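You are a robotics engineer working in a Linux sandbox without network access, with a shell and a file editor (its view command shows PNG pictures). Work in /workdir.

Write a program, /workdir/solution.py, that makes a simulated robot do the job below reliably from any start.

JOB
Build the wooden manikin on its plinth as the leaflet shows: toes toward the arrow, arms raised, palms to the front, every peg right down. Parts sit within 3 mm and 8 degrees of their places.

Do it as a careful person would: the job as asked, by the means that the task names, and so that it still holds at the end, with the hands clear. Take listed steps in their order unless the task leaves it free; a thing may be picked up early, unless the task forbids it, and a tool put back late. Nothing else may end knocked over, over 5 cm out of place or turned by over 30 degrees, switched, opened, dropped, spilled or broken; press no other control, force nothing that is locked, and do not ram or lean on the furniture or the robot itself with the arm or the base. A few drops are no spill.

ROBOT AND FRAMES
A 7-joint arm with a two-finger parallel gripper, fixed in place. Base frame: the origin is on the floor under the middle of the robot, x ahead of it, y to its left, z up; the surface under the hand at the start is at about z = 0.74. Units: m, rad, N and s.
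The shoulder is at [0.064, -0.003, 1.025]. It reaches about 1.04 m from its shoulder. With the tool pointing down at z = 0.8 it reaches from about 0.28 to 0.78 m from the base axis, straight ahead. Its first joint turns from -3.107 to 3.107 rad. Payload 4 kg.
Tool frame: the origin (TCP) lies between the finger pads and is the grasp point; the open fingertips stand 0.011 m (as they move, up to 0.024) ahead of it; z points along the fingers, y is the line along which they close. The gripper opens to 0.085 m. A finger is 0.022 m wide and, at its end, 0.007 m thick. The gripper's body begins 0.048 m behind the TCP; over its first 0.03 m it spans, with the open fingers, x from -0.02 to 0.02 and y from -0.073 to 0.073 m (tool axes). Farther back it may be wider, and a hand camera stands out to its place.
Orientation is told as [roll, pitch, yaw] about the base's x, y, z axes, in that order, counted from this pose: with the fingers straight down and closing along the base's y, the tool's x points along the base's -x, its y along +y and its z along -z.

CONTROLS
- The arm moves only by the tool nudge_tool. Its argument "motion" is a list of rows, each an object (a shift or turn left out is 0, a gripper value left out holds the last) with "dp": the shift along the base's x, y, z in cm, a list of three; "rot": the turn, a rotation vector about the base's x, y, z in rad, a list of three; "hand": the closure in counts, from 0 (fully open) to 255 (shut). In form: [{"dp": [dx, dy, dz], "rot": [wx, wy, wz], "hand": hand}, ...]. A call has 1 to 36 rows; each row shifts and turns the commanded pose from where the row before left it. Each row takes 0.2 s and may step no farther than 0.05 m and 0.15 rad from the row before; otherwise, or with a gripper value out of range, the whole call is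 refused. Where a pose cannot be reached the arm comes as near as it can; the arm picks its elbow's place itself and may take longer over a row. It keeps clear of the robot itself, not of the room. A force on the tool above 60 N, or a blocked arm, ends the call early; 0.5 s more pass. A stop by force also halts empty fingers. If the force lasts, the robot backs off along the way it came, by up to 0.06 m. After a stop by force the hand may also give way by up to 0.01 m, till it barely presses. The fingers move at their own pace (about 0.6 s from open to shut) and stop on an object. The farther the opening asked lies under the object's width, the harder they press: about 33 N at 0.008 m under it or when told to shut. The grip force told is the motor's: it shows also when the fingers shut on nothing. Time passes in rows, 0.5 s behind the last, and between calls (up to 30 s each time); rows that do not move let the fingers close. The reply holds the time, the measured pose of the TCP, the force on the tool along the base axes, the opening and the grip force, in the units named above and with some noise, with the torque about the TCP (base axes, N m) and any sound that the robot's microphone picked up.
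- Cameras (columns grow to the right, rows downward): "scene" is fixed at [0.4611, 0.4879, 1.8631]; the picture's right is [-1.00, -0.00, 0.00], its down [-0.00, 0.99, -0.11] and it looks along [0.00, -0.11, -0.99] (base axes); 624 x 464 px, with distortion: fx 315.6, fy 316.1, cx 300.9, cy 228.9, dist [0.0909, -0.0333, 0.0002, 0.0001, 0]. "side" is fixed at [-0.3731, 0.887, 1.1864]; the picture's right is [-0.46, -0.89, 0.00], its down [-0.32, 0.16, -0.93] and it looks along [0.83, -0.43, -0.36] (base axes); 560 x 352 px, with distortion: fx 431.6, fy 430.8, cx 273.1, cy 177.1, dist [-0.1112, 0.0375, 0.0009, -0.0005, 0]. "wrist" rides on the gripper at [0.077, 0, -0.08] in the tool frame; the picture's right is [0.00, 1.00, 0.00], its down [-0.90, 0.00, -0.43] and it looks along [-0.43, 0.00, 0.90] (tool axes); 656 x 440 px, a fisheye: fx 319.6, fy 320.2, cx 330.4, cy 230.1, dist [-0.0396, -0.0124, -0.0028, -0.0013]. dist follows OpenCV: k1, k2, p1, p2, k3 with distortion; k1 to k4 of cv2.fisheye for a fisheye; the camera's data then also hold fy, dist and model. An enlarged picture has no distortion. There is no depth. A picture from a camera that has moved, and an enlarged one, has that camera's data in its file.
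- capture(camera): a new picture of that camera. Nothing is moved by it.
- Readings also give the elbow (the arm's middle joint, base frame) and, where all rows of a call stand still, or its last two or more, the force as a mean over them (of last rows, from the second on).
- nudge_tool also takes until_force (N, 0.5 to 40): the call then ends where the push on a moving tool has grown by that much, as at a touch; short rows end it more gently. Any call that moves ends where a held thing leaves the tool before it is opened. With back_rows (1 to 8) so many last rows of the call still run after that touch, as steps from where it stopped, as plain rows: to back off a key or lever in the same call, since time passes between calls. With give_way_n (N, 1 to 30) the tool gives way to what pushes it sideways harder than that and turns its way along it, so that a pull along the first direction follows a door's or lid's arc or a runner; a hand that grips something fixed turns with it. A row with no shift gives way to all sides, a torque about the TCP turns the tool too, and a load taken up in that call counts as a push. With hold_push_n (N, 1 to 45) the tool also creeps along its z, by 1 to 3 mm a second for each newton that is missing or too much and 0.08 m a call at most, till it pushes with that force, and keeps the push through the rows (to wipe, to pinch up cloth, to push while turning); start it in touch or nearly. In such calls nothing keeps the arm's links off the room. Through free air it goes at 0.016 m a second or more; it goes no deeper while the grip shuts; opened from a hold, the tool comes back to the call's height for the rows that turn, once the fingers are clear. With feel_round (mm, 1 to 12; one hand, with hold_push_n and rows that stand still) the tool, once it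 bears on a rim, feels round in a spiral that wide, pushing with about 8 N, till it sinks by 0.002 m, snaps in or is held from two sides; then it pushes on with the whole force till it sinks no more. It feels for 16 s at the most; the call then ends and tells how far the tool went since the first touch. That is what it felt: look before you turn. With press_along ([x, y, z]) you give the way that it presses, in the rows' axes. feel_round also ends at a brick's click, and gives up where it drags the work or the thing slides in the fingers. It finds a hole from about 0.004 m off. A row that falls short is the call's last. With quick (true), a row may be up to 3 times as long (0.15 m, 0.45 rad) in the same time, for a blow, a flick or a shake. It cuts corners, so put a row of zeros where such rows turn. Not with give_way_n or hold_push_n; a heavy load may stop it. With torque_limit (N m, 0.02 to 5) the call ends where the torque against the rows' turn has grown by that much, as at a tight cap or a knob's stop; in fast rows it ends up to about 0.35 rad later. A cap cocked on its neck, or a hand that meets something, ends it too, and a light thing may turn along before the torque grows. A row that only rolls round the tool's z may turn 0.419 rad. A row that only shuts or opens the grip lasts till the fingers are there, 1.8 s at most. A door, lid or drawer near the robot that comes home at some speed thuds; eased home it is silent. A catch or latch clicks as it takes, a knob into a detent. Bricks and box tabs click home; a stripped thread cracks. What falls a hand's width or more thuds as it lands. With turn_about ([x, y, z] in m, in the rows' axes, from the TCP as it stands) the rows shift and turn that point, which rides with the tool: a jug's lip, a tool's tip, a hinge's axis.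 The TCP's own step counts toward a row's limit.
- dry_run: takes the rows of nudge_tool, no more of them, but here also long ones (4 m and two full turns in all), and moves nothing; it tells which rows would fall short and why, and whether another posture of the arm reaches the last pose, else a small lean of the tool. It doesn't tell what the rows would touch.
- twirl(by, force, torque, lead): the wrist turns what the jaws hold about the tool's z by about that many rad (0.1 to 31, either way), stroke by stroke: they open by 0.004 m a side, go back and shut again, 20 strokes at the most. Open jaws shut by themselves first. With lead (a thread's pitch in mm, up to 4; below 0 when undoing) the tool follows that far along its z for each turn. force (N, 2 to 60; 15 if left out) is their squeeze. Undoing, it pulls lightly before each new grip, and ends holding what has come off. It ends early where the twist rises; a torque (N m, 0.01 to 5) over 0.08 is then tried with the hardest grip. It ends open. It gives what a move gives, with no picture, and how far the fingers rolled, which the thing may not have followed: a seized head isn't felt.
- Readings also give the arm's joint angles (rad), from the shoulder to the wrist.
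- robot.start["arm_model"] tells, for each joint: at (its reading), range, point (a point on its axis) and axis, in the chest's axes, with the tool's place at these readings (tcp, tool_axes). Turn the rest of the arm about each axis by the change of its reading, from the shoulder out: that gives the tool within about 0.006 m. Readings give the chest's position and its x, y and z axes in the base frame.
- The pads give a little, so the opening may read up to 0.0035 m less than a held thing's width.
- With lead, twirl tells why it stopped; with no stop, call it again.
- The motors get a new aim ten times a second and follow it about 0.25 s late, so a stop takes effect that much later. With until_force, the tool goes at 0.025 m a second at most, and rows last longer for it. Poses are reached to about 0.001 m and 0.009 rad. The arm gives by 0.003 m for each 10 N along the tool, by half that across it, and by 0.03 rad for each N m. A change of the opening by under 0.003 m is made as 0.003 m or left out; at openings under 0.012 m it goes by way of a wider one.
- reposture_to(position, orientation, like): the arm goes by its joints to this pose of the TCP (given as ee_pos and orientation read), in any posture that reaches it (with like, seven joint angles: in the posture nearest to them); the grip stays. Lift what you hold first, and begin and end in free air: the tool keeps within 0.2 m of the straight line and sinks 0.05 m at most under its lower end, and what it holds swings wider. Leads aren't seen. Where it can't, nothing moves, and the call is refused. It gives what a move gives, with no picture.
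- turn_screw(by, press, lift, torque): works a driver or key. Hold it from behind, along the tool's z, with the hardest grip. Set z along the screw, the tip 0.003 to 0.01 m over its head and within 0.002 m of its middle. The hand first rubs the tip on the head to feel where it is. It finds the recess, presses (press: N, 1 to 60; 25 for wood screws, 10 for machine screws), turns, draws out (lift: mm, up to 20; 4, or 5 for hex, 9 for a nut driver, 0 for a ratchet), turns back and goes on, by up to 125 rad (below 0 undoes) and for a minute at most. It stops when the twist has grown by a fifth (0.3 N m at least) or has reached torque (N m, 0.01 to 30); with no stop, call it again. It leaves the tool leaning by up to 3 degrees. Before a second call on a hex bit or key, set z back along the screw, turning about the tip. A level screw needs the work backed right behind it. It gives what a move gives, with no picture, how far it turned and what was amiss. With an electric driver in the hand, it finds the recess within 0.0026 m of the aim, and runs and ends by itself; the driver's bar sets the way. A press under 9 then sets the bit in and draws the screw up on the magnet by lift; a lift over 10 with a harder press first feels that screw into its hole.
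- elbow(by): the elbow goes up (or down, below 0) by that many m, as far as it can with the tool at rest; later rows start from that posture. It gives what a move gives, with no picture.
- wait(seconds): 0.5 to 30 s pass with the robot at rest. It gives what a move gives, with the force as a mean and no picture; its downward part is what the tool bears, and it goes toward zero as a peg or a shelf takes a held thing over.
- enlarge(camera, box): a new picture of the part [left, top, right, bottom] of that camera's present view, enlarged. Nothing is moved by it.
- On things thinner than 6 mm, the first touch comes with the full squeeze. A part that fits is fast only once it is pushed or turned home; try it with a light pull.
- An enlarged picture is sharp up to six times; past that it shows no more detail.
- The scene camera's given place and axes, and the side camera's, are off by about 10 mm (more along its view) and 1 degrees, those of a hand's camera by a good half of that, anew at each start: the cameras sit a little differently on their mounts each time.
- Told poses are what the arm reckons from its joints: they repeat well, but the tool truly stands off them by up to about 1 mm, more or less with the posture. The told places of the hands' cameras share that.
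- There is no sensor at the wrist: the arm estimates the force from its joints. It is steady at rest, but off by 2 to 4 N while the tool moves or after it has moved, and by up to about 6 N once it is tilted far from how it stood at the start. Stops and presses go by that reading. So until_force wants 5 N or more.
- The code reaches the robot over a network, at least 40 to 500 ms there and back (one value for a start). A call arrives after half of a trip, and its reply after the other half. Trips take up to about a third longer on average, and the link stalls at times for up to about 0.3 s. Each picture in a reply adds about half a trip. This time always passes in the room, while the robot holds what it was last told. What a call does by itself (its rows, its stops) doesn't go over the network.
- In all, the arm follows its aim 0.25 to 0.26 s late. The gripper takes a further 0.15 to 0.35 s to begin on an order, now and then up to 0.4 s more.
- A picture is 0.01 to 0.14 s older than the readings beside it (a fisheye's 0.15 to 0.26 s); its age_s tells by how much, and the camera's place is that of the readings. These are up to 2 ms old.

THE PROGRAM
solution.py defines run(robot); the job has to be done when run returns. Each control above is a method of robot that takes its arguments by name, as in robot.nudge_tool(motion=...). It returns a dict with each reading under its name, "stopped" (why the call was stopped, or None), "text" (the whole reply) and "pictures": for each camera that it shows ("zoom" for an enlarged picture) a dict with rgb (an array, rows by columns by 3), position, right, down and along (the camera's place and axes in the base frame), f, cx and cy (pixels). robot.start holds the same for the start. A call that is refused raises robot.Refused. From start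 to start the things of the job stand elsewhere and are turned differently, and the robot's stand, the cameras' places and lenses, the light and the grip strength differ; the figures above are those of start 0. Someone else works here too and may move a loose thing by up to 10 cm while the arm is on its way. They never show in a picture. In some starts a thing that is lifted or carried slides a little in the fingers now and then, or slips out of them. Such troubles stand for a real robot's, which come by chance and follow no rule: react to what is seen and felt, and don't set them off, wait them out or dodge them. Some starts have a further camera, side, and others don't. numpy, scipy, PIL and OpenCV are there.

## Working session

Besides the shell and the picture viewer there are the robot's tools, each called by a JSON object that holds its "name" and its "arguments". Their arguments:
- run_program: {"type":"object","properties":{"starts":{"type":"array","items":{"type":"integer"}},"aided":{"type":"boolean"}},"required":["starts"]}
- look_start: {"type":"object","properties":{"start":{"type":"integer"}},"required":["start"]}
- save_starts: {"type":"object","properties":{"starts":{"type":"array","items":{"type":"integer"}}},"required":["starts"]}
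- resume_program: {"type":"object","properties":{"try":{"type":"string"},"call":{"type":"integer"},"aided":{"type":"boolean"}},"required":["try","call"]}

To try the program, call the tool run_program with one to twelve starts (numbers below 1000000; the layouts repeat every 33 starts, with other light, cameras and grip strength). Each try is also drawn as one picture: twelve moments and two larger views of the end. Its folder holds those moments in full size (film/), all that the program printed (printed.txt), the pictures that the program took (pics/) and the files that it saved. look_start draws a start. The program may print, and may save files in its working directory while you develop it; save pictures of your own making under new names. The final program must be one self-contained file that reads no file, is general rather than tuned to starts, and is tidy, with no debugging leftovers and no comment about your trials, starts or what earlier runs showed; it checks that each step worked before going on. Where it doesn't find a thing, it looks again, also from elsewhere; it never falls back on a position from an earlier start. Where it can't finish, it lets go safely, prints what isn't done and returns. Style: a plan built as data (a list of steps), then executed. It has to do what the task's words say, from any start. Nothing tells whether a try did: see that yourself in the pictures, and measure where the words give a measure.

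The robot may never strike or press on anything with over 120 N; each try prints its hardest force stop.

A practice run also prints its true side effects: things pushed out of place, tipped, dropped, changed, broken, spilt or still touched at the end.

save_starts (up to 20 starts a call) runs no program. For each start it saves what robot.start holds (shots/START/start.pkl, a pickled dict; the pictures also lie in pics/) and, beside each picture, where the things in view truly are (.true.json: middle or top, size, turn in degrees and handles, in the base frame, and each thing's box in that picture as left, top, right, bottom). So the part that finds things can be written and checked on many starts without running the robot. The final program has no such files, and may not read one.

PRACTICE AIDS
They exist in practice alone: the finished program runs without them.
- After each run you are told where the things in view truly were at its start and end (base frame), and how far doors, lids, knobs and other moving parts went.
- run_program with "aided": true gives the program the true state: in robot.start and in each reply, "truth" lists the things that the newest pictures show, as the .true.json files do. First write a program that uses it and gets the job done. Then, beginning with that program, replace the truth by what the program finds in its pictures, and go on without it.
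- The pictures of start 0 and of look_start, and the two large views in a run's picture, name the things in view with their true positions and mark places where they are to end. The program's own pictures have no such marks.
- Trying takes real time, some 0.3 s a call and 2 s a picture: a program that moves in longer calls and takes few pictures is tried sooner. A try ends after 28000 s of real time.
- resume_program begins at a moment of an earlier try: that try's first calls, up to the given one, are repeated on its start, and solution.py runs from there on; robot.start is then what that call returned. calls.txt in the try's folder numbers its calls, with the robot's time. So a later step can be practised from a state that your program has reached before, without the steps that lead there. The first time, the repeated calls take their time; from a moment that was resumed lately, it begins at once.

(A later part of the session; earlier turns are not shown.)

```bash
cd /workdir; cat dev/src/35_finding.py
```

```text
# ---------------------------------------------------------------- finding things

def plane_grid(middle, half, cell, z):
    """Points on a level square or rectangle, as rows by columns; x grows along a row."""
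    xs, ys = (c + np.arange(-round(h / cell), round(h / cell) + 1) * cell for c, h in zip(middle, np.broadcast_to(half, 2)))
    return np.dstack([*np.meshgrid(xs, ys), np.full((len(ys), len(xs)), z)])


def disc(radius):
    return cv2.getStructuringElement(cv2.MORPH_ELLIPSE, (2 * radius + 1,) * 2)


def outer_rectangle(points):
    """The corners of the least rectangle around some points, seen from above."""
    if len(points) < 4:
        raise Trouble('the table is not in sight')
    return cv2.boxPoints(cv2.minAreaRect(points[:, :2].astype(np.float32))).astype(float)


def table_outline(picture):
    """The corners of the table's top, from a fixed camera's picture."""
    grid = plane_grid((0.3, 0), 1.3, 0.01, TABLE)
    at = project(picture, apply(inverse(told_pose(picture)), grid))
    bare = sample(table_map(cv2.GaussianBlur(picture['rgb'], (0, 0), 1)), at) > 0.5
    bare = cv2.morphologyEx(bare.astype(np.uint8), cv2.MORPH_OPEN, disc(2))
    labels = ndimage.label(cv2.dilate(bare, disc(8)))[0] * bare
    return outer_rectangle(grid[labels == 1 + np.bincount(labels.ravel(), minlength=2)[1:].argmax()])


class Survey:
    """What wide pictures from several places agree on, over a grid along the table's sides."""

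    CELL = 3 * MM

    def __init__(self, room, corners, views):
        across, along = sorted(corners[1:3] - corners[:2], key=np.linalg.norm)
        middle = corners.mean(0)
        self.frame = flat_pose(*middle, 0, heading(across * np.sign(across @ middle)))
        self.grid = apply(self.frame, plane_grid((0, 0), np.linalg.norm([across, along], axis=1) / 2 + 0.04, self.CELL, 0))
        self.room, self.views = room, views
        self.maps = [np.where(view.unknown(room.parts())[..., None], np.nan, np.dstack([view.wood, table_map(view.rgb)]))
                     .astype(np.float32) for view in views]
        self.bare = np.nan_to_num(np.fmax.reduce(self.level(0, False)[..., 1]), nan=-1)
        self.top = room.inside(self.grid) > 0

    def level(self, height, backed=True):
        """For each view, how much like wood and like the table each cell looks at a height."""
        points, levels = self.grid + Z * (TABLE + height), []
        for view, maps in zip(self.views, self.maps):
            level = sample(maps, view.pixels(points), np.nan)
            told = np.linalg.norm(points - view.eye, axis=-1) < 0.75
            if backed:
                told[told] = self.room.backed(view.eye, points[told])
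            levels.append(np.where(told[..., None], level, np.nan))
        return np.array(levels)

    def table(self):
        """The corners of the table's top."""
        found = cv2.morphologyEx((self.bare > 0.5).astype(np.uint8), cv2.MORPH_OPEN, disc(4))
        return outer_rectangle(self.grid[found > 0])

    def rectangle(self, filled, size, angles, open_back=False):
        """The pose of the rectangle that is best filled and has an empty border, and how well."""
        best = (-np.inf, None)
        inner = np.round(np.array(size) / self.CELL / 2).astype(int) * 2 + 1
        stencil = np.full(inner[::-1] + 10, -1.0, np.float32)
        stencil[5:-5, 5:-5] = 1
        if open_back:
            stencil[:, -5:] = 0
        stencil = np.where(stencil > 0, 1 / (stencil > 0).sum(), stencil / (stencil < 0).sum())
        reach = int(np.hypot(*stencil.shape) / 2) + 1
        for angle in angles:
            warp = cv2.getRotationMatrix2D((stencil.shape[1] // 2, stencil.shape[0] // 2), -angle / DEG, 1)
            warp[:, 2] += reach - np.array(stencil.shape[::-1]) // 2
            scores = cv2.filter2D(filled.astype(np.float32), -1, cv2.warpAffine(stencil, warp, (2 * reach + 1,) * 2),
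                                  borderType=cv2.BORDER_CONSTANT)
            cell = np.unravel_index(scores.argmax(), scores.shape)
            if scores[cell] > best[0]:
                best = (scores[cell], flat_pose(*self.grid[cell][:2], TABLE, heading(self.frame[:3, 0]) + angle))
        return best[::-1]

    def plinth(self):
        wood = self.level(PLINTH_HEIGHT, False)[..., 0]
        filled = np.nansum(wood, 0) / np.maximum(np.isfinite(wood).sum(0), 2) * self.top
        place, score = self.rectangle(filled, np.ptp(PLINTH.corners, axis=0)[:2], np.arange(0, 180, 4) * DEG)
        if score < 0.45:
            raise Trouble('the plinth is not in sight')
        return Part(PLINTH, shifted(place, Z * PLINTH_HEIGHT))

    def leaflet(self):
        """The corners of the leaflet's stand, which is the one wide thing on the table."""
        filled = np.where(self.bare < 0, 0.3, 1 - self.bare) * self.top
        found = [self.rectangle(filled * (apply(inverse(self.frame), self.grid)[..., 0] * np.cos(way) > -0.05),
                                (0.15, 2 * LEAFLET[:, 1].max()), way + np.arange(-30, 31, 1.5) * DEG, True) for way in (0, np.pi)]
        place, score = max(found, key=lambda f: f[1])
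        log('leaflet', [round(float(f[1]), 2) for f in found], place[:2, 3], heading(place[:3, 0]) / DEG)  # dev
        return apply(place @ flat_pose(-0.075, 0, 0), LEAFLET) if score > 0.35 else None

    def within(self, parts_corners, margin):
        """The cells under some convex things, or near them."""
        mask = np.zeros(self.top.shape, np.uint8)
        for corners in parts_corners:
            cells = apply(inverse(self.frame), corners)[:, :2] / self.CELL + np.array(mask.shape[::-1]) // 2
            cv2.fillConvexPoly(mask, cv2.convexHull(np.round(cells).astype(np.int32)), 1)
        return cv2.dilate(mask, disc(round(margin / self.CELL))) > 0

    def trays(self, taken):
        """Points all over each tray: what is neither table nor wood, and not among the taken cells."""
        level = self.level(TRAY_HEIGHT - 2 * MM)
        solid = (np.fmax.reduce(level[..., 1]) < 0.5) & self.top & ~taken
        grey = solid & (np.fmin.reduce(level[..., 0]) < 0.8)
        labels, count = ndimage.label(cv2.erode(solid.astype(np.uint8), disc(6)))
        trays = []
        for k in range(1, count + 1):
            near = cv2.dilate((labels == k).astype(np.uint8), disc(9)) > 0
            if (grey & near).sum() > max(0.4 * near.sum(), 250):
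                cells = cv2.dilate((grey & near).astype(np.uint8), disc(1)) > 0
                trays.append(np.vstack([self.grid[cells] + Z * (self.room.table + TRAY_HEIGHT),
                                        self.grid[cells & ~(grey & near)] + Z * (self.room.table + TRAY_HEIGHT / 2)]))
        return trays

    def wood(self):
        """Points where wood seems to stand on the table, and how sure each is."""
        points, shares = [], []
        for height in np.arange(4, 60, 6) * MM:
            wood = np.minimum(1.2 * self.level(height)[..., 0], 1)
            count = np.isfinite(wood).sum(0)
            agreed = np.nansum(wood, 0) / np.maximum(count + 0.4, 2.4) * self.top
            points.append(self.grid[agreed > 0.5] + Z * (TABLE + height))
            shares.append(agreed[agreed > 0.5] ** 4)
        return np.vstack(points), np.concatenate(shares)


def heaps(points, shares, known, tried):
    """The middles and weights of the heaps of wood that neither a known part nor a tried place accounts for."""
    taken = [part.skin for part in known] + [skin(box_corners(spot - 0.014, spot + 0.014), 0.005) for spot in tried]
    free = cKDTree(np.vstack(taken)[:, :2]).query(points[:, :2], distance_upper_bound=0.02)[0] > 0.01
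    points, shares, found = points[free], shares[free], []
    while len(points) and len(found) < 30:
        tree = cKDTree(points[:, :2])
        seeds = thinned(points[:, :2], 0.008)
        weight = [shares[near].sum() for near in tree.query_ball_point(seeds, 0.018)]
        if max(weight) < 2:
            break
        middle = seeds[np.argmax(weight)]
        for _ in range(3):
            near = tree.query_ball_point(middle, 0.025)
            middle = np.average(points[near, :2], 0, shares[near])
        found.append((np.r_[middle, TABLE + 0.024], max(weight)))
        far = np.linalg.norm(points[:, :2] - middle, axis=1) > 0.03
        points, shares = points[far], shares[far]
    return found


def likely_poses(kind, every_way):
    ups = [Z] + [up for up in kind.rests if up[2] < 0.999]
    if every_way:
        ups = [turn(Z * b) @ turn(Y * a) @ Z for a in np.arange(22, 170, 22) * DEG
               for b in np.arange(0, 2 * np.pi / kind.ways ** (2 if kind.ways == 4 else 1), 0.42 / np.sin(a))]
    for up in ups:
        span = 2 * np.pi / (kind.ways ** (4 if kind.ways == 4 else 1) if abs(up[2]) > 0.999 else 1)
        yield [(up, yaw) for yaw in np.arange(0, span, 15 * DEG)]


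def identify(spot, views, room, kinds, every_way):
    """The part near a spot that best accounts for the wood in some pictures, and its support."""
    cell, z, size, play = 1.5 * MM, TABLE + 0.02, 56, 20
    grid, known = plane_grid(spot[:2], (size + play) * cell, cell, z), room.parts()
    evidence = [sample(np.where(view.unknown(known), 0, 2 * view.wood - 1).astype(np.float32), view.pixels(grid))
                for view in views]
    evidence = [np.where(room.backed(view.eye, grid), wood, np.minimum(wood, 0)) for view, wood in zip(views, evidence)]
    slants = [(spot - view.eye)[:2] / (view.eye[2] - z) / cell for view in views]

    def scores(part):
        maps = []
        for view, wood in zip(views, evidence):
            shade = np.zeros((2 * size + 1,) * 2, np.uint8)
            for piece in part.pieces:
                flat = view.eye[:2] + (piece - view.eye)[:, :2] * (z - view.eye[2]) / (piece[:, 2:] - view.eye[2])
                cv2.fillConvexPoly(shade, cv2.convexHull((((flat - spot[:2]) / cell + size) * 8).astype(np.int32)), 1, shift=3)
            x, y, w, h = cv2.boundingRect(shade)
            maps.append(cv2.matchTemplate(wood[y:y + h + 2 * play, x:x + w + 2 * play],
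                                          shade[y:y + h, x:x + w].astype(np.float32), cv2.TM_CCORR)
                        if w else np.zeros((2 * play + 1,) * 2))
        return maps

    guesses = []
    for kind in kinds:
        for family in likely_poses(kind, every_way):
            found = []
            for up, yaw in family:
                part = Part(kind, kind.resting(up, yaw, *spot[:2]))
                maps = scores(part)
                for rise in (0, 6.5 * MM, TRAY_HEIGHT):
                    total = sum(np.roll(m, -np.round(slant * rise)[::-1].astype(int), (0, 1)) for m, slant in zip(maps, slants))
                    row, column = np.unravel_index(total.argmax(), total.shape)
                    found.append((total.max(), yaw, shifted(part.pose, ((column - play) * cell, (row - play) * cell, rise))))
            first = max(found, key=lambda f: f[0])
            other = max(found, key=lambda f: f[0] - 1e6 * (abs(wrapped(f[1] - first[1])) < 1.0))
            lowest = max(found[::3], key=lambda f: f[0])
            guesses += [(f[0], Part(kind, f[2])) for f in {id(f): f for f in (first, other, lowest)}.values()]
    guesses.sort(key=lambda guess: -guess[0])
    best = (0, None, 0)
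    for score, guess in guesses[:16]:
        if score < max(0.6 * guesses[0][0], 40):
            break
        part = fit(guess, views, known, WIDE[2:], slack(30, 20))
        share = support(part, views, known)
        merit = sum(m[play, play] for m in scores(part)) * share ** 2
        if merit > best[0] and abs(part.skin[:, 2].min() - TABLE - 0.012) < 0.018:
            best = (merit, part, share)
    return best[1:]


def arrow_forward(plinth, views):
    """The plinth turned so that its arrow lies where the pictures show something white."""
    patch = ARROW.mean(0) + (ARROW - ARROW.mean(0)) * 0.4

    def whiteness(T):
        spot, beside = (apply(T, patch + X * x) for x in (0, 0.03))
        return np.median([np.log((sample(view.rgb, view.pixels(spot)[None])[..., 2].mean() + 10)
                                 / (sample(view.rgb, view.pixels(beside)[None])[..., 2].mean() + 10)) for view in views])

    log('arrow', whiteness(plinth.pose), whiteness(plinth.pose @ flat_pose(0, 0, 0, np.pi)))  # dev
    return Part(PLINTH, max(plinth.pose, plinth.pose @ flat_pose(0, 0, 0, np.pi), key=whiteness))


class Finder:
    """Fills the room's picture of what stands where, and mends it when things have moved."""

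    SURE = 0.6

    def __init__(self, robot, eyes, wanted):
        self.eyes, self.arm, self.room, self.wanted = eyes, eyes.arm, eyes.room, wanted
        self.corners = table_outline(robot.start['pictures']['scene'])
        self.sightings = []
        self.surveys = 0

    def missing(self):
        """The kinds of the parts whose places are not known."""
        found = [part.kind for part in (*self.room.parts(), self.arm.held) if part]
        return [kind for kind in KINDS if found.count(kind) < self.wanted.count(kind)]

    def wide_views(self):
        """Pictures from two arcs over the table, each time from somewhat other places."""
        across = min(self.corners[1:3] - self.corners[:2], key=np.linalg.norm)
        ahead = heading(across * np.sign(across @ self.corners.mean(0)))
        aside = (0, 13, -13)[self.surveys % 3]
        stations = [(0.56, a + aside, 0.1) for a in (-54, -27, 0, 27, 54)] + [(0.38, a + aside, -0.15) for a in (45, 15, -15, -45)]
        side = np.sign(wrapped(heading(self.arm.tool[:3, 3]) - ahead)) or 1
        self.surveys += 1
        views, cloud = [], self.room.cloud()
        for radius, angle, lean in stations:
            out = turn(Z * (ahead - side * angle * DEG)) @ X
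            for height in (1.17, 1.23, 1.29):
                eye = out * radius + Z * height
                tool = self.eyes.aimed(eye, eye - Z + out * lean, out)
                if self.arm.linkage.solve(tool)[1][0] > 0 and self.room.gap(tool, self.arm.shape(), cloud) > 0.02:
                    self.arm.travel(tool)
                    views.append(self.eyes.wide())
                    break
        return views

    def find_plinth(self, survey):
        """Finds the plinth, and on it how the camera sits."""
        self.room.plinth, plinth = None, survey.plinth()
        views = self.eyes.look_around(plinth.middle, 0.23, 7, distances=(0.36, 0.2), rolls=(0, 1.5, 1.5, 0, -1.5, -1.5, 0))
        self.arm.errors = calibrate([(plinth, views)], self.arm.errors, np.repeat((20, 14, 9, 6, 3, 2, 2, 1.5, 1, 0.6), 2))
        keep('plinth', (plinth.pose, views))  # dev
        log('plinth', plinth.pose[:3, 3] * 1e3, 'support %.2f' % support(plinth, views), self.arm.errors * 1e3)  # dev
        if support(plinth, views) < 0.35:
            raise Trouble('the plinth is not where it seemed to be')
        self.room.plinth = arrow_forward(plinth, views)
        self.room.table = plinth.pose[2, 3] - PLINTH_HEIGHT
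        self.sightings = [(self.room.plinth, views)]

    def map_table(self, views):
        """Finds the table's edges and the leaflet."""
        for view in views:
            view.correct(self.arm.errors)
        self.room.edges = ConvexHull(Survey(self.room, self.corners, views).table()).equations
        survey = Survey(self.room, self.corners, views)
        self.room.leaflet = survey.leaflet()
        self.room.unknown_height = 0.09
        return survey

    def examine(self, spot):
        """Looks closely at a place, and notes the missing part that is there, if one is."""
        views = self.eyes.look_around(spot, 0.14, 3)
        for again in (False, True):
            part, share = identify(spot, views, self.room, self.missing(), False)
            if part and share < 0.72:
                part, share = max((part, share), identify(part.middle, views, self.room, self.missing(), True), key=lambda f: f[1])
            log('   spot', spot[:2] * 1e3, *((part.kind.name, part.middle * 1e3, '%.2f' % share) if part else ()))  # dev
            if not part or share < 0.3 or (share > self.SURE and np.linalg.norm((part.middle - spot)[:2]) < 0.03) or again:
                break
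            spot = part.middle
            views += self.eyes.look_around(spot, 0.14, 2, views)
        if not part or share < (self.SURE if len(views) <= 3 else 0.5):
            keep('miss', (spot, views))  # dev
            return None
        others = self.room.parts()
        for _ in range(3):
            part, lead = squared(fit(part, views, others, FINE), views, others)
            if lead > 3.5:
                break
            views += self.eyes.look_around(part.pose[:3, 3], 0.09, 2, views, 0.95, (0.2,))
        log('        lead %.1f' % lead, 'tilt %.0f' % (np.arccos(part.pose[2, 2]) / DEG))  # dev
        self.room.loose.append(part)
        if self.sightings:
            self.sightings.append((part, views))
            self.arm.errors = calibrate(self.sightings, self.arm.errors, (1.5, 1, 0.6))
        return part

    def search(self, survey):
        """Looks at the heaps of wood that a survey shows, until no part is missing."""
        points, shares = survey.wood()
        keep('wood', (points, shares))  # dev
        tried = []
        while self.missing() and len(tried) < 25:
            found = heaps(points, shares, self.room.parts(), tried)
            if not found:
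                break
            spot = min(found, key=lambda f: np.linalg.norm(f[0] - self.arm.tool[:3, 3]) + 6 / f[1])[0]
            log('  heap', [int(f[1]) for f in found if f[0] is spot])  # dev
            if not self.examine(spot):
                tried.append(spot)

    def explore(self):
        """Finds the table, the plinth, the trays and all parts."""
        for _ in range(3):
            try:
                views = self.wide_views()
                keep('wide', (self.corners, views))  # dev
                if not self.room.plinth:
                    self.find_plinth(self.map_table(views))
                survey = self.map_table(views)
                standing = [self.room.plinth.pieces[0]] + [self.room.leaflet] * (self.room.leaflet is not None)
                self.room.trays = self.room.trays or survey.trays(survey.within(standing, 4 * MM))
                self.search(survey)
            except Trouble as trouble:
                log('explore trouble', trouble)  # dev
                continue
            if not self.missing():
                break
        if not self.room.plinth:
            raise Trouble('the plinth was not found')
        self.arm.errors = calibrate(self.sightings, self.arm.errors, (1.5, 1, 0.6, 0.6, 0.5))
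        self.room.table = self.room.plinth.pose[2, 3] - PLINTH_HEIGHT
        keep('sight', self.sightings)  # dev
        self.sightings = None
        self.room.unknown_height = 0.0

    def find_again(self, kind, near):
        """Looks for a part that is not where it was: first around a place, then over the whole table."""
        for k in range(4):
            if kind not in self.missing():
                return
            views = self.wide_views() if k % 2 else self.eyes.look_around(np.r_[near[:2], TABLE], None, 4, distances=(0.33,))
            self.search(Survey(self.room, self.corners, views))
        if kind in self.missing():
            raise Trouble(f'a {kind.name} is not to be found')
```

```bash
cd /workdir; cat dev/src/40_plan.py dev/src/50_job.py
```

```text
# ---------------------------------------------------------------- choosing grips

STANDOFF, LIFT = 0.05, 0.045      # how far the empty hand goes straight along its fingers, and a part straight up
OPEN_BY = 8 * MM                  # how much wider than a part the fingers open


def backed_off(tools, distance=STANDOFF):
    return tools @ flat_pose(0, 0, -distance)


def raised(tools, height=LIFT):
    return flat_pose(0, 0, height) @ tools


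@lru_cache(maxsize=None)
def grip_table(kind):
    """All grips on a kind of part: the tool's poses in the part's frame, the widths and the costs."""
    poses, widths, costs = [], [], []
    for point, line, cost in kind.grips:
        along = np.arange(-0.07, 0.07, 0.0001)
        inside = along[np.min([beyond(planes, point + np.outer(along, line)) for planes in kind.faces], 0) < 0]
        middle, width = point + line * (inside[0] + inside[-1]) / 2, inside[-1] - inside[0]
        down = unit(np.cross(line, np.cross(line, Z if abs(line[2]) < 0.9 else Y)))
        for y, angle in itertools.product((line, -line), np.arange(24) * np.pi / 12):
            z = turn(line * angle) @ down
            R = np.c_[np.cross(y, z), y, z]
            for bite, aside in itertools.product((4, 7, 12), (-6.5, 0, 6.5)):
                poses.append(pose(R, middle - R @ (aside * MM, 0, fingertip(width) - bite * MM)))
                widths.append(width)
                costs.append(cost + {4: 0.45, 7: 0.12, 12: 0}[bite] + 0.3 * (aside != 0))
    return np.array(poses), np.array(widths), np.array(costs)


@lru_cache(maxsize=None)
def grip_fits(kind, k):
    """Whether the fingers meet the part where the grip means them to, and nowhere else."""
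    poses, widths, _ = grip_table(kind)
    return Shape(widths[k] + 1.6 * MM).gap(apply(inverse(poses[k]), kind.skin)) > 0


class Site:
    """A pose of a part, with what each grip costs there: for taking the part, or for leaving it."""

    def __init__(self, room, kind, T, cloud, final=False):
        self.room, self.kind, self.pose, self.cloud, self.final = room, kind, T, cloud, final
        grips, self.widths, _ = grip_table(kind)
        self.tools = T @ grips
        self.costs = self.rough_costs(self.tools, self.widths)
        self.surcharges = {}

    def rough_costs(self, tools, widths):
        """Costs from reach, tilt and the table alone; inf where a grip is out of the question."""
        tilt = np.arccos(np.clip(-tools[:, 2, 2], -1, 1))
        costs = np.where(tilt < 78 * DEG, 0.5 * (tilt / (60 * DEG)) ** 2, np.inf)
        for width in np.unique(widths.round(3)):
            those = np.flatnonzero((widths.round(3) == width) & np.isfinite(costs))
            height = np.minimum(Shape(width).lowest(tools[those]), Shape(min(width + OPEN_BY, FULL_OPENING)).lowest(tools[those]))
            costs[those] += self.nearness(height - min(self.room.table, apply(self.pose, self.kind.corners)[:, 2].min()))
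        those = np.flatnonzero(np.isfinite(costs))
        if len(those):
            margin = np.min([self.room.linkage.solve(T)[1] for T in (tools[those], backed_off(tools[those]), raised(tools[those]))], 0)
            costs[those] += np.where(margin > 0.02, 1.5 * np.maximum(0.3 - margin, 0), np.inf)
        if self.final:
            sight = unit(tools[:, :3] @ (0.077, 0, -0.08, 1) - self.pose[:3, 3])
            slant = np.arccos(sight[:, 2]) / DEG
            costs += np.maximum(slant - 35, 0) / 30 + np.maximum(14 - slant, 0) / 60
        return costs

    @staticmethod
    def nearness(gap):
        return np.where(gap > 1.2 * MM, 0.7 * np.clip(1 - gap / (5 * MM), 0, 1), np.inf)

    def surcharge(self, tool, width):
        """What the nearness of other things adds to a grip's cost."""
        shut, wide = Shape(width), Shape(min(width + OPEN_BY, FULL_OPENING))
        gap = np.inf
        for T, shape in ((tool, wide), (raised(tool, 0.02), shut), (raised(tool), shut),
                         (backed_off(tool, 0.022), wide), (backed_off(tool), wide)):
            gap = min(gap, shape.gap(apply(inverse(T), self.cloud)), self.room.forearm_gap(T, self.cloud))
            if gap < 1.2 * MM:
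                break
        return float(self.nearness(gap))

    def extra(self, k):
        if k not in self.surcharges:
            self.surcharges[k] = self.surcharge(self.tools[k], self.widths[k]) if grip_fits(self.kind, k) else np.inf
        return self.surcharges[k]


@dataclass
class Move:
    cost: float
    grip: np.ndarray      # the tool's pose in the part's frame
    width: float
    target: Site


class Planner:
    REGRIP = 2.0          # the cost of putting a part down on the way

    def __init__(self, room):
        self.room = room

    def goal_sites(self, kind, goal, without=None):
        cloud = self.room.cloud(apply(goal, kind.middle), without)
        return [Site(self.room, kind, goal @ T, cloud, True) for T in kind.turns]

    def best_move(self, source, targets, onward, limit=np.inf):
        """The cheapest way to carry a part from a site to one of some others, each with a cost to go on from it."""
        grips, widths, own = grip_table(source.kind)
        costs = np.array([own + source.costs + target.costs + more for target, more in zip(targets, onward)])
        best = None
        for flat in np.argsort(costs, axis=None):
            j, k = divmod(flat, len(own))
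            if costs[j, k] >= limit:
                break
            if costs[j, k] + source.extra(k) < limit and costs[j, k] + source.extra(k) + targets[j].extra(k) < limit:
                best = Move(costs[j, k] + source.extra(k) + targets[j].extra(k), grips[k], widths[k], targets[j])
                limit = best.cost - 0.05
        return best

    def free_places(self, near, without=None, count=2):
        """Places on the table with room around them, in easy reach."""
        grid = plane_grid((0.3, 0), 0.7, 0.015, TABLE).reshape(-1, 3)
        radius = np.linalg.norm(grid[:, :2], axis=1)
        grid = grid[(radius > 0.36) & (radius < 0.74) & (grid[:, 0] > 0.15) & (self.room.inside(grid) > 0.07)]
        room_around = cKDTree(self.room.cloud(without=without)[:, :2]).query(grid[:, :2])[0]
        merit = (np.minimum(room_around, 0.1) - 0.05 * np.linalg.norm(grid - near, axis=1)
                 - 0.15 * np.abs(np.linalg.norm(grid[:, :2], axis=1) - 0.55)
                 - 0.4 * np.maximum(0.22 - np.linalg.norm(grid - self.room.plinth.middle, axis=1), 0)
                 - (room_around < 0.05))
        places = []
        for _ in range(count):
            places.append(grid[merit.argmax()])
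            merit -= np.linalg.norm(grid - places[-1], axis=1) < 0.15
        return places

    def rest_sites(self, kind, place, without=None):
        """The ways in which a part can rest at a place."""
        cloud = self.room.cloud(place, without)
        ups = [up for rest in kind.rests for up in thinned(np.array([T[:3, :3] @ rest for T in kind.turns]), 0.3)]
        return [Site(self.room, kind, raised(kind.resting(up, yaw, *place[:2]), self.room.table - TABLE), cloud)
                for up in ups for yaw in np.arange(8) * np.pi / 4]

    def next_move(self, part, goal):
        """The next thing to do with a loose part: into its place if that goes well, else to a better rest."""
        source = Site(self.room, part.kind, part.pose, self.room.cloud(part.middle, part))
        goals = self.goal_sites(part.kind, goal, part)
        best = self.best_move(source, goals, np.zeros(len(goals)))
        if best and best.cost < 3.2:
            return best
        for place in self.free_places(part.middle, part):
            rests = self.rest_sites(part.kind, place, part)
            moves = [self.best_move(rest, goals, np.zeros(len(goals)), 3.2) for rest in rests]
            onward = np.array([move.cost + self.REGRIP if move else np.inf for move in moves])
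            best = self.best_move(source, rests, onward, best.cost if best else np.inf) or best
            if not best:
                moves = [self.best_move(rest, rests, onward, 12) for rest in rests]
                best = self.best_move(source, rests, [move.cost + self.REGRIP if move else np.inf for move in moves])
            if best:
                break
        return best


# ---------------------------------------------------------------- the job

@dataclass(frozen=True)
class Step:
    name: str
    kind: Kind
    sockets: tuple        # (the name of a part, the number of its socket) for each peg
    turn: float = 0.0     # about the vertical, from the plinth


PLAN = [
    Step('right foot', FOOT, (('plinth', 0),)),
    Step('left foot', FOOT, (('plinth', 1),)),
    Step('right shin', SHIN, (('right foot', 0),)),
    Step('left shin', SHIN, (('left foot', 0),)),
    Step('right thigh', THIGH, (('right shin', 0),)),
    Step('left thigh', THIGH, (('left shin', 0),)),
    Step('hips', HIPS, (('right thigh', 0), ('left thigh', 0))),
    Step('chest', CHEST, (('hips', 0),)),
    Step('head', HEAD, (('chest', 0),)),
    Step('right upper arm', UPPER_ARM, (('chest', 1),), np.pi),
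    Step('left upper arm', UPPER_ARM, (('chest', 2),)),
    Step('right forearm', FOREARM, (('right upper arm', 0),)),
    Step('left forearm', FOREARM, (('left upper arm', 0),)),
    Step('right hand', HAND, (('right forearm', 0),)),
    Step('left hand', HAND, (('left forearm', 0),)),
]


def like(part, model):
    """Of a part's poses that look alike, the one that is turned most like a model."""
    return max((part.pose @ T for T in part.kind.turns), key=lambda T: np.trace(T[:3, :3].T @ model[:3, :3]))


class Builder:
    def __init__(self, robot):
        self.room = Room(Linkage(robot.start))
        self.arm = Arm(robot, self.room)
        _CLOCK[0] = self.arm  # dev
        self.eyes = Eyes(robot, self.arm)
        self.finder = Finder(robot, self.eyes, [step.kind for step in PLAN])
        self.planner = Planner(self.room)
        self.width = 0.0                # of the part in the fingers
        self.last_seen = {}             # where a part of each kind was, that has gone missing

    # ------------------------------------------------------------ the figure

    def part(self, name):
        return self.room.plinth if name == 'plinth' else self.room.built[name]

    def mouths(self, step):
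        return np.array([apply(self.part(name).pose, self.part(name).kind.sockets[k]) for name, k in step.sockets])

    def goal(self, step):
        """Where a step's part belongs, by where the parts under it are."""
        mouths = self.mouths(step)
        yaw = heading(mouths[1] - mouths[0]) if len(mouths) > 1 else heading(self.room.plinth.pose[:3, 0]) + step.turn
        return flat_pose(*mouths.mean(0), yaw)

    # ------------------------------------------------------------ taking and holding

    def held(self):
        return Part(self.arm.held.kind, self.arm.tool @ self.arm.held.pose)

    def lose(self, part):
        if part in self.room.loose:
            self.room.loose.remove(part)
        self.last_seen[part.kind] = part.middle

    def check_hold(self):
        if self.arm.held and self.arm.opening < 0.5 * self.width:
            self.lose(self.held())
            self.arm.held = None
            raise Trouble('a part slipped out of the fingers')

    def look_again(self, part, views):
        """Corrects a loose part's pose by some close pictures."""
        others = self.room.parts(part)
        seen = fit(part, views, others, NEAR, slack((2, 2, 3), (2, 2, 0.5)))
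        share = support(seen, views, others)
        log('   at pick', (seen.middle - part.middle) * 1e3, difference(seen.pose, part.pose)[0] / DEG, '%.2f' % share)  # dev
        if share < 0.45:
            keep('gone', (part, views))  # dev
            self.lose(part)
            raise Trouble(f'a {part.kind.name} is not where it was')
        part.pose = seen.pose

    def take(self, part, move):
        arm, size = self.arm, 2.6 * part.kind.radius
        arm.open_to(move.width + OPEN_BY)
        arm.travel(backed_off(part.pose @ move.grip))
        views = [self.eyes.close_up(part.middle, size)]
        self.look_again(part, views)
        tip = Z * fingertip(move.width)
        arm.settle(backed_off(part.pose @ move.grip), tip)
        if arm.straight(part.pose @ move.grip, 0.005, until_force=7):
            arm.straight(backed_off(arm.tool))
            self.lose(part)
            raise Trouble('the fingers met something on their way to a part')
        arm.settle(part.pose @ move.grip, tip)
        arm.open_to(0.0)
        log('   closed %.1f for %.1f' % (arm.opening * 1e3, move.width * 1e3), arm.force, arm.reply['grasp_force'])  # dev
        if abs(arm.opening - move.width + 0.5 * MM) > 3.5 * MM:
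            arm.open_to(move.width + OPEN_BY)
            arm.straight(backed_off(arm.tool))
            self.lose(part)
            raise Trouble(f'the fingers did not close on the {part.kind.name}')
        self.room.loose.remove(part)
        held = inverse(arm.tool) @ part.pose
        arm.held = Part(part.kind, shifted(held, -Y * (held @ move.grip @ (*tip, 1))[1]))
        self.width = move.width
        arm.nudge([row(Z * 0.003)] * 5 + [row(Z * 0.01)] * 3)
        self.check_hold()

    def measure_held(self, views):
        """Finds how the part lies in the fingers, also after it has slid."""
        tool, before = self.arm.tool, self.held()
        views = [view.carried_to(tool) for view in views]
        loose = slack((3, 10, 4), (4, 0.6, 4), tool[:3, :3])
        part = fit(before, views, (), NEAR, loose)
        if support(part, views) < 0.55:
            pads = apply(tool, Z * 0.012)
            starts = [Part(part.kind, moved(before.pose, np.r_[tool[:3, 1] * angle * DEG, -Z * drop * MM], pads))
                      for angle in (0, -15, 15, -35, 35) for drop in (0, 8)]
            found = [fit(start, views, (), WIDE, slack((6, 20, 8), (10, 1, 10), tool[:3, :3])) for start in starts]
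            part = max(part, *found, key=lambda p: support(p, views))
        spin, shift = difference(part.pose, before.pose)[0], part.middle - before.middle
        sight = unit(part.middle - views[0].eye)
        log('   in hand', shift @ tool[:3, :3] * 1e3, spin @ tool[:3, :3] / DEG, 'ray %.2f' % (shift @ sight * 1e3), 'sup %.2f' % support(part, views))  # dev
        if np.linalg.norm(np.cross(shift, sight)) < 1.0 * MM and np.linalg.norm(spin) < 4 * DEG:
            part = fit(before, views, (), FINE, slack((2, 3, 3), 0.5, tool[:3, :3]))
        turned_part, lead = squared(part, views, (), 6 * DEG)
        if part.kind.ways == 4: log('      square %.1f lead %.1f' % (turn_vector(part.pose[:3, :3].T @ turned_part.pose[:3, :3])[2] / DEG, lead))  # dev
        if support(part, views) < 0.35:
            keep('held', (part, views[0], before))  # dev
            raise Trouble('the part in the fingers is not seen well')
        self.arm.held = Part(part.kind, inverse(tool) @ (turned_part if lead > 1 else part).pose)

    def let_go(self):
        self.arm.open_to(self.width + OPEN_BY - 2 * MM)
        part, self.arm.held = self.held(), None
        self.arm.straight(backed_off(self.arm.tool), 0.01)
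        return part

    def put_down(self, rest):
        """Sets the held part on the table, in a pose of rest."""
        arm = self.arm
        arm.travel(raised(rest @ inverse(arm.held.pose)))
        self.measure_held([self.eyes.close_up(self.held().middle, 2.6 * arm.held.kind.radius + 0.01)])
        tool = rest @ inverse(arm.held.pose)
        arm.straight(raised(tool, 0.008), 0.01, until_force=7)
        arm.settle(raised(tool, 0.004), arm.held.middle)
        arm.slide(-Z * 0.006, 0.001, until_force=5)
        self.check_hold()
        part = self.let_go()
        self.last_seen[part.kind] = part.middle
        self.finder.examine(part.middle)

    # ------------------------------------------------------------ pegs into sockets

    def spying_poses(self, step, tool):
        """Two poses above the goal from which the camera sees past the held part to the sockets."""
        arm, shape, cloud = self.arm, self.arm.shape(), self.room.cloud(self.mouths(step).mean(0))
        rim = np.vstack([mouth + turned([(-4 * MM, 9 * MM)])[::2] for mouth in self.mouths(step)])
        solids = gripper(arm.opening)[1][:7] + [planes @ inverse(arm.held.pose) for planes in arm.held.kind.faces]
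        shifts, merits = [], []
        for shift in itertools.product(*[np.arange(-2, 3) * 0.015] * 2, (0.028, 0.045)):
            T = shifted(tool, shift)
            if arm.linkage.solve(T)[1][0] > 0 and self.room.gap(T, shape, cloud) > 4 * MM:
                hidden = np.any([crosses(planes, self.eyes.mount[:3, 3], apply(inverse(T), rim)) for planes in solids], 0)
                shifts.append(shift)
                merits.append(-hidden.mean() - 3 * np.linalg.norm(shift))
        if not shifts:
            raise Trouble('there is no room above the socket')
        shifts, sight = np.array(shifts), unit(rim.mean(0) - apply(tool, self.eyes.mount[:3, 3]))
        last = shifts[np.argmax(merits)]
        first = shifts[np.argmax(merits + 8 * np.minimum(np.linalg.norm(np.cross(shifts - last, sight), axis=1), 0.05))]
        return shifted(tool, first), shifted(tool, last)

    def look_at_sockets(self, step):
        middle = self.mouths(step).mean(0)
        if step.sockets[0][0] == 'plinth':
            return self.eyes.close_up(self.room.plinth.middle, 0.19)
        return self.eyes.close_up(middle - Z * 0.012, 0.1)

    def measure_sockets(self, step, views):
        """Corrects the poses of the parts under a step by (picture, held part) pairs."""
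        for name in {name for name, _ in step.sockets}:
            part = self.part(name)
            for view, held in views:
                view.hiding = [held]
            pictures, others = [view for view, _ in views], self.room.parts(part)
            seen = fit(part, pictures, others, NEAR, slack((0.7, 0.7, 1.5), (1.5, 1.5, 0.25)))
            share = support(seen, pictures, others)
            log('   socket', name, (seen.middle - part.middle) * 1e3, difference(seen.pose, part.pose)[0] / DEG, '%.2f' % share)  # dev
            if share < 0.3:
                keep('socket', (part, pictures))  # dev
                raise Trouble(f'the {name} is not seen where it was')
            part.pose = seen.pose

    def tool_for(self, step, twin):
        return self.goal(step) @ twin @ inverse(self.arm.held.pose)

    def height_left(self, step):
        """How far the held part is above its place, by the arm's readings."""
        return self.held().pose[2, 3] - self.goal(step)[2, 3]

    def insert(self, step, twin):
        """Brings the held part over its sockets and pushes it home; twin is the turn of the part that it takes."""
        arm, sockets, in_hand = self.arm, [], []
        for T in self.spying_poses(step, self.tool_for(step, twin)):
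            arm.travel(T)
            sockets.append((self.look_at_sockets(step), self.held()))
            in_hand.append(self.eyes.close_up(self.held().middle, 2.3 * step.kind.radius + 0.012, True))
        self.measure_held(in_hand)
        self.measure_sockets(step, sockets)
        tool, tip = self.tool_for(step, twin), apply(arm.held.pose, -Z * PEG)
        arm.travel(raised(tool, 0.026))
        arm.straight(raised(tool, PEG + 3 * MM), 0.005, until_force=6)
        arm.settle(raised(tool, PEG + 3 * MM), tip)
        log('   settled', (apply(arm.tool, tip) - apply(tool, tip)) * 1e3, difference(arm.tool, tool)[0] / DEG)  # dev
        trail = [(self.held(), self.eyes.close_up(self.goal(step)[:3, 3], 0.08))]  # dev
        base = arm.force
        for left in (7, 3, -1.5):
            stopped = arm.slide(-Z * (self.height_left(step) - left * MM), 0.001, until_force=6)
            trail += [(self.held(), self.eyes.close_up(self.goal(step)[:3, 3], 0.08))]  # dev
            log('   down to %.1f' % (self.height_left(step) * 1e3), arm.force - base, bool(stopped))  # dev
            if stopped:
                break
        keep('insert', (step.name, [self.part(n) for n, _ in step.sockets], trail, sockets, in_hand))  # dev
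        self.check_hold()
        if self.height_left(step) > 8 * MM:
            arm.slide(Z * 0.02, 0.005)
            raise Trouble(f'the {step.name} missed its socket')
        self.let_go()
        self.room.built[step.name] = Part(step.kind, self.goal(step))

    def inspect(self, step):
        """Measures how a built part sits; gives how far it stands above its place."""
        part = self.room.built[step.name]
        views = self.eyes.look_around(part.middle - Z * 0.01, 0.13, 2, best_slant=0.9, distances=(0.22,))
        others = self.room.parts(part)
        found = [fit(Part(part.kind, raised(part.pose, h)), views, others, NEAR, slack(4, (3, 3, 6))) for h in (0, 4 * MM, 8 * MM)]
        seen = max(found, key=lambda p: support(p, views, others))
        seen = squared(seen, views, others, 5 * DEG)[0]
        goal = self.goal(step)
        log('   SITS', (seen.pose - goal)[:3, 3] * 1e3, difference(seen.pose, goal)[0] / DEG, '%.2f' % support(seen, views, others))  # dev
        keep('sits', (step.name, seen, views))  # dev
        part.pose = seen.pose
        return seen.pose[2, 3] - goal[2, 3]

    def do(self, step):
        while not self.arm.held:
            if not any(part.kind is step.kind for part in self.room.loose):
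                self.finder.find_again(step.kind, self.last_seen.get(step.kind, self.room.plinth.middle))
            moves = [(self.planner.next_move(part, self.goal(step)), part) for part in self.room.loose if part.kind is step.kind]
            move, part = min(moves, key=lambda m: m[0].cost if m[0] else np.inf)
            if not move:
                raise Trouble(f'there is no way to take the {step.name}')
            log('==', step.name, 'cost %.2f' % move.cost, 'final' * move.target.final, 'w %.1f' % (move.width * 1e3), 'tilts %.0f %.0f' % tuple(np.arccos(-(T @ move.grip)[2, 2]) / DEG for T in (part.pose, move.target.pose)), 'tcp', move.grip[:3, 3] * 1e3)  # dev
            self.take(part, move)
            if not move.target.final:
                self.put_down(move.target.pose)
            self.twin = inverse(self.goal(step)) @ move.target.pose
        self.insert(step, self.twin)
        self.inspect(step)

    def build(self):
        self.arm.slide(Z * max(0.0, 1.07 - self.arm.tool[2, 3]))
        self.finder.explore()
        keep('room', dict(table=self.room.table, edges=self.room.edges, leaflet=self.room.leaflet, trays=self.room.trays, plinth=self.room.plinth, loose=self.room.loose, errors=self.arm.errors))  # dev
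        log('explored; missing', [k.name for k in self.finder.missing()], 'surveys', self.finder.surveys, self.arm.errors * 1e3)  # dev
        for step in PLAN:
            for _ in range(3):
                try:
                    self.do(step)
                    break
                except Trouble as trouble:
                    log('TROUBLE', trouble)  # dev
                    try:
                        self.check_hold()
                    except Trouble:
                        pass
            else:
                return
        log('DONE cpu', _time.process_time())  # dev


def run(robot):
    _LOG[0] = _LOG[0] or open('log.txt', 'w')  # dev
    Builder(robot).build()
```

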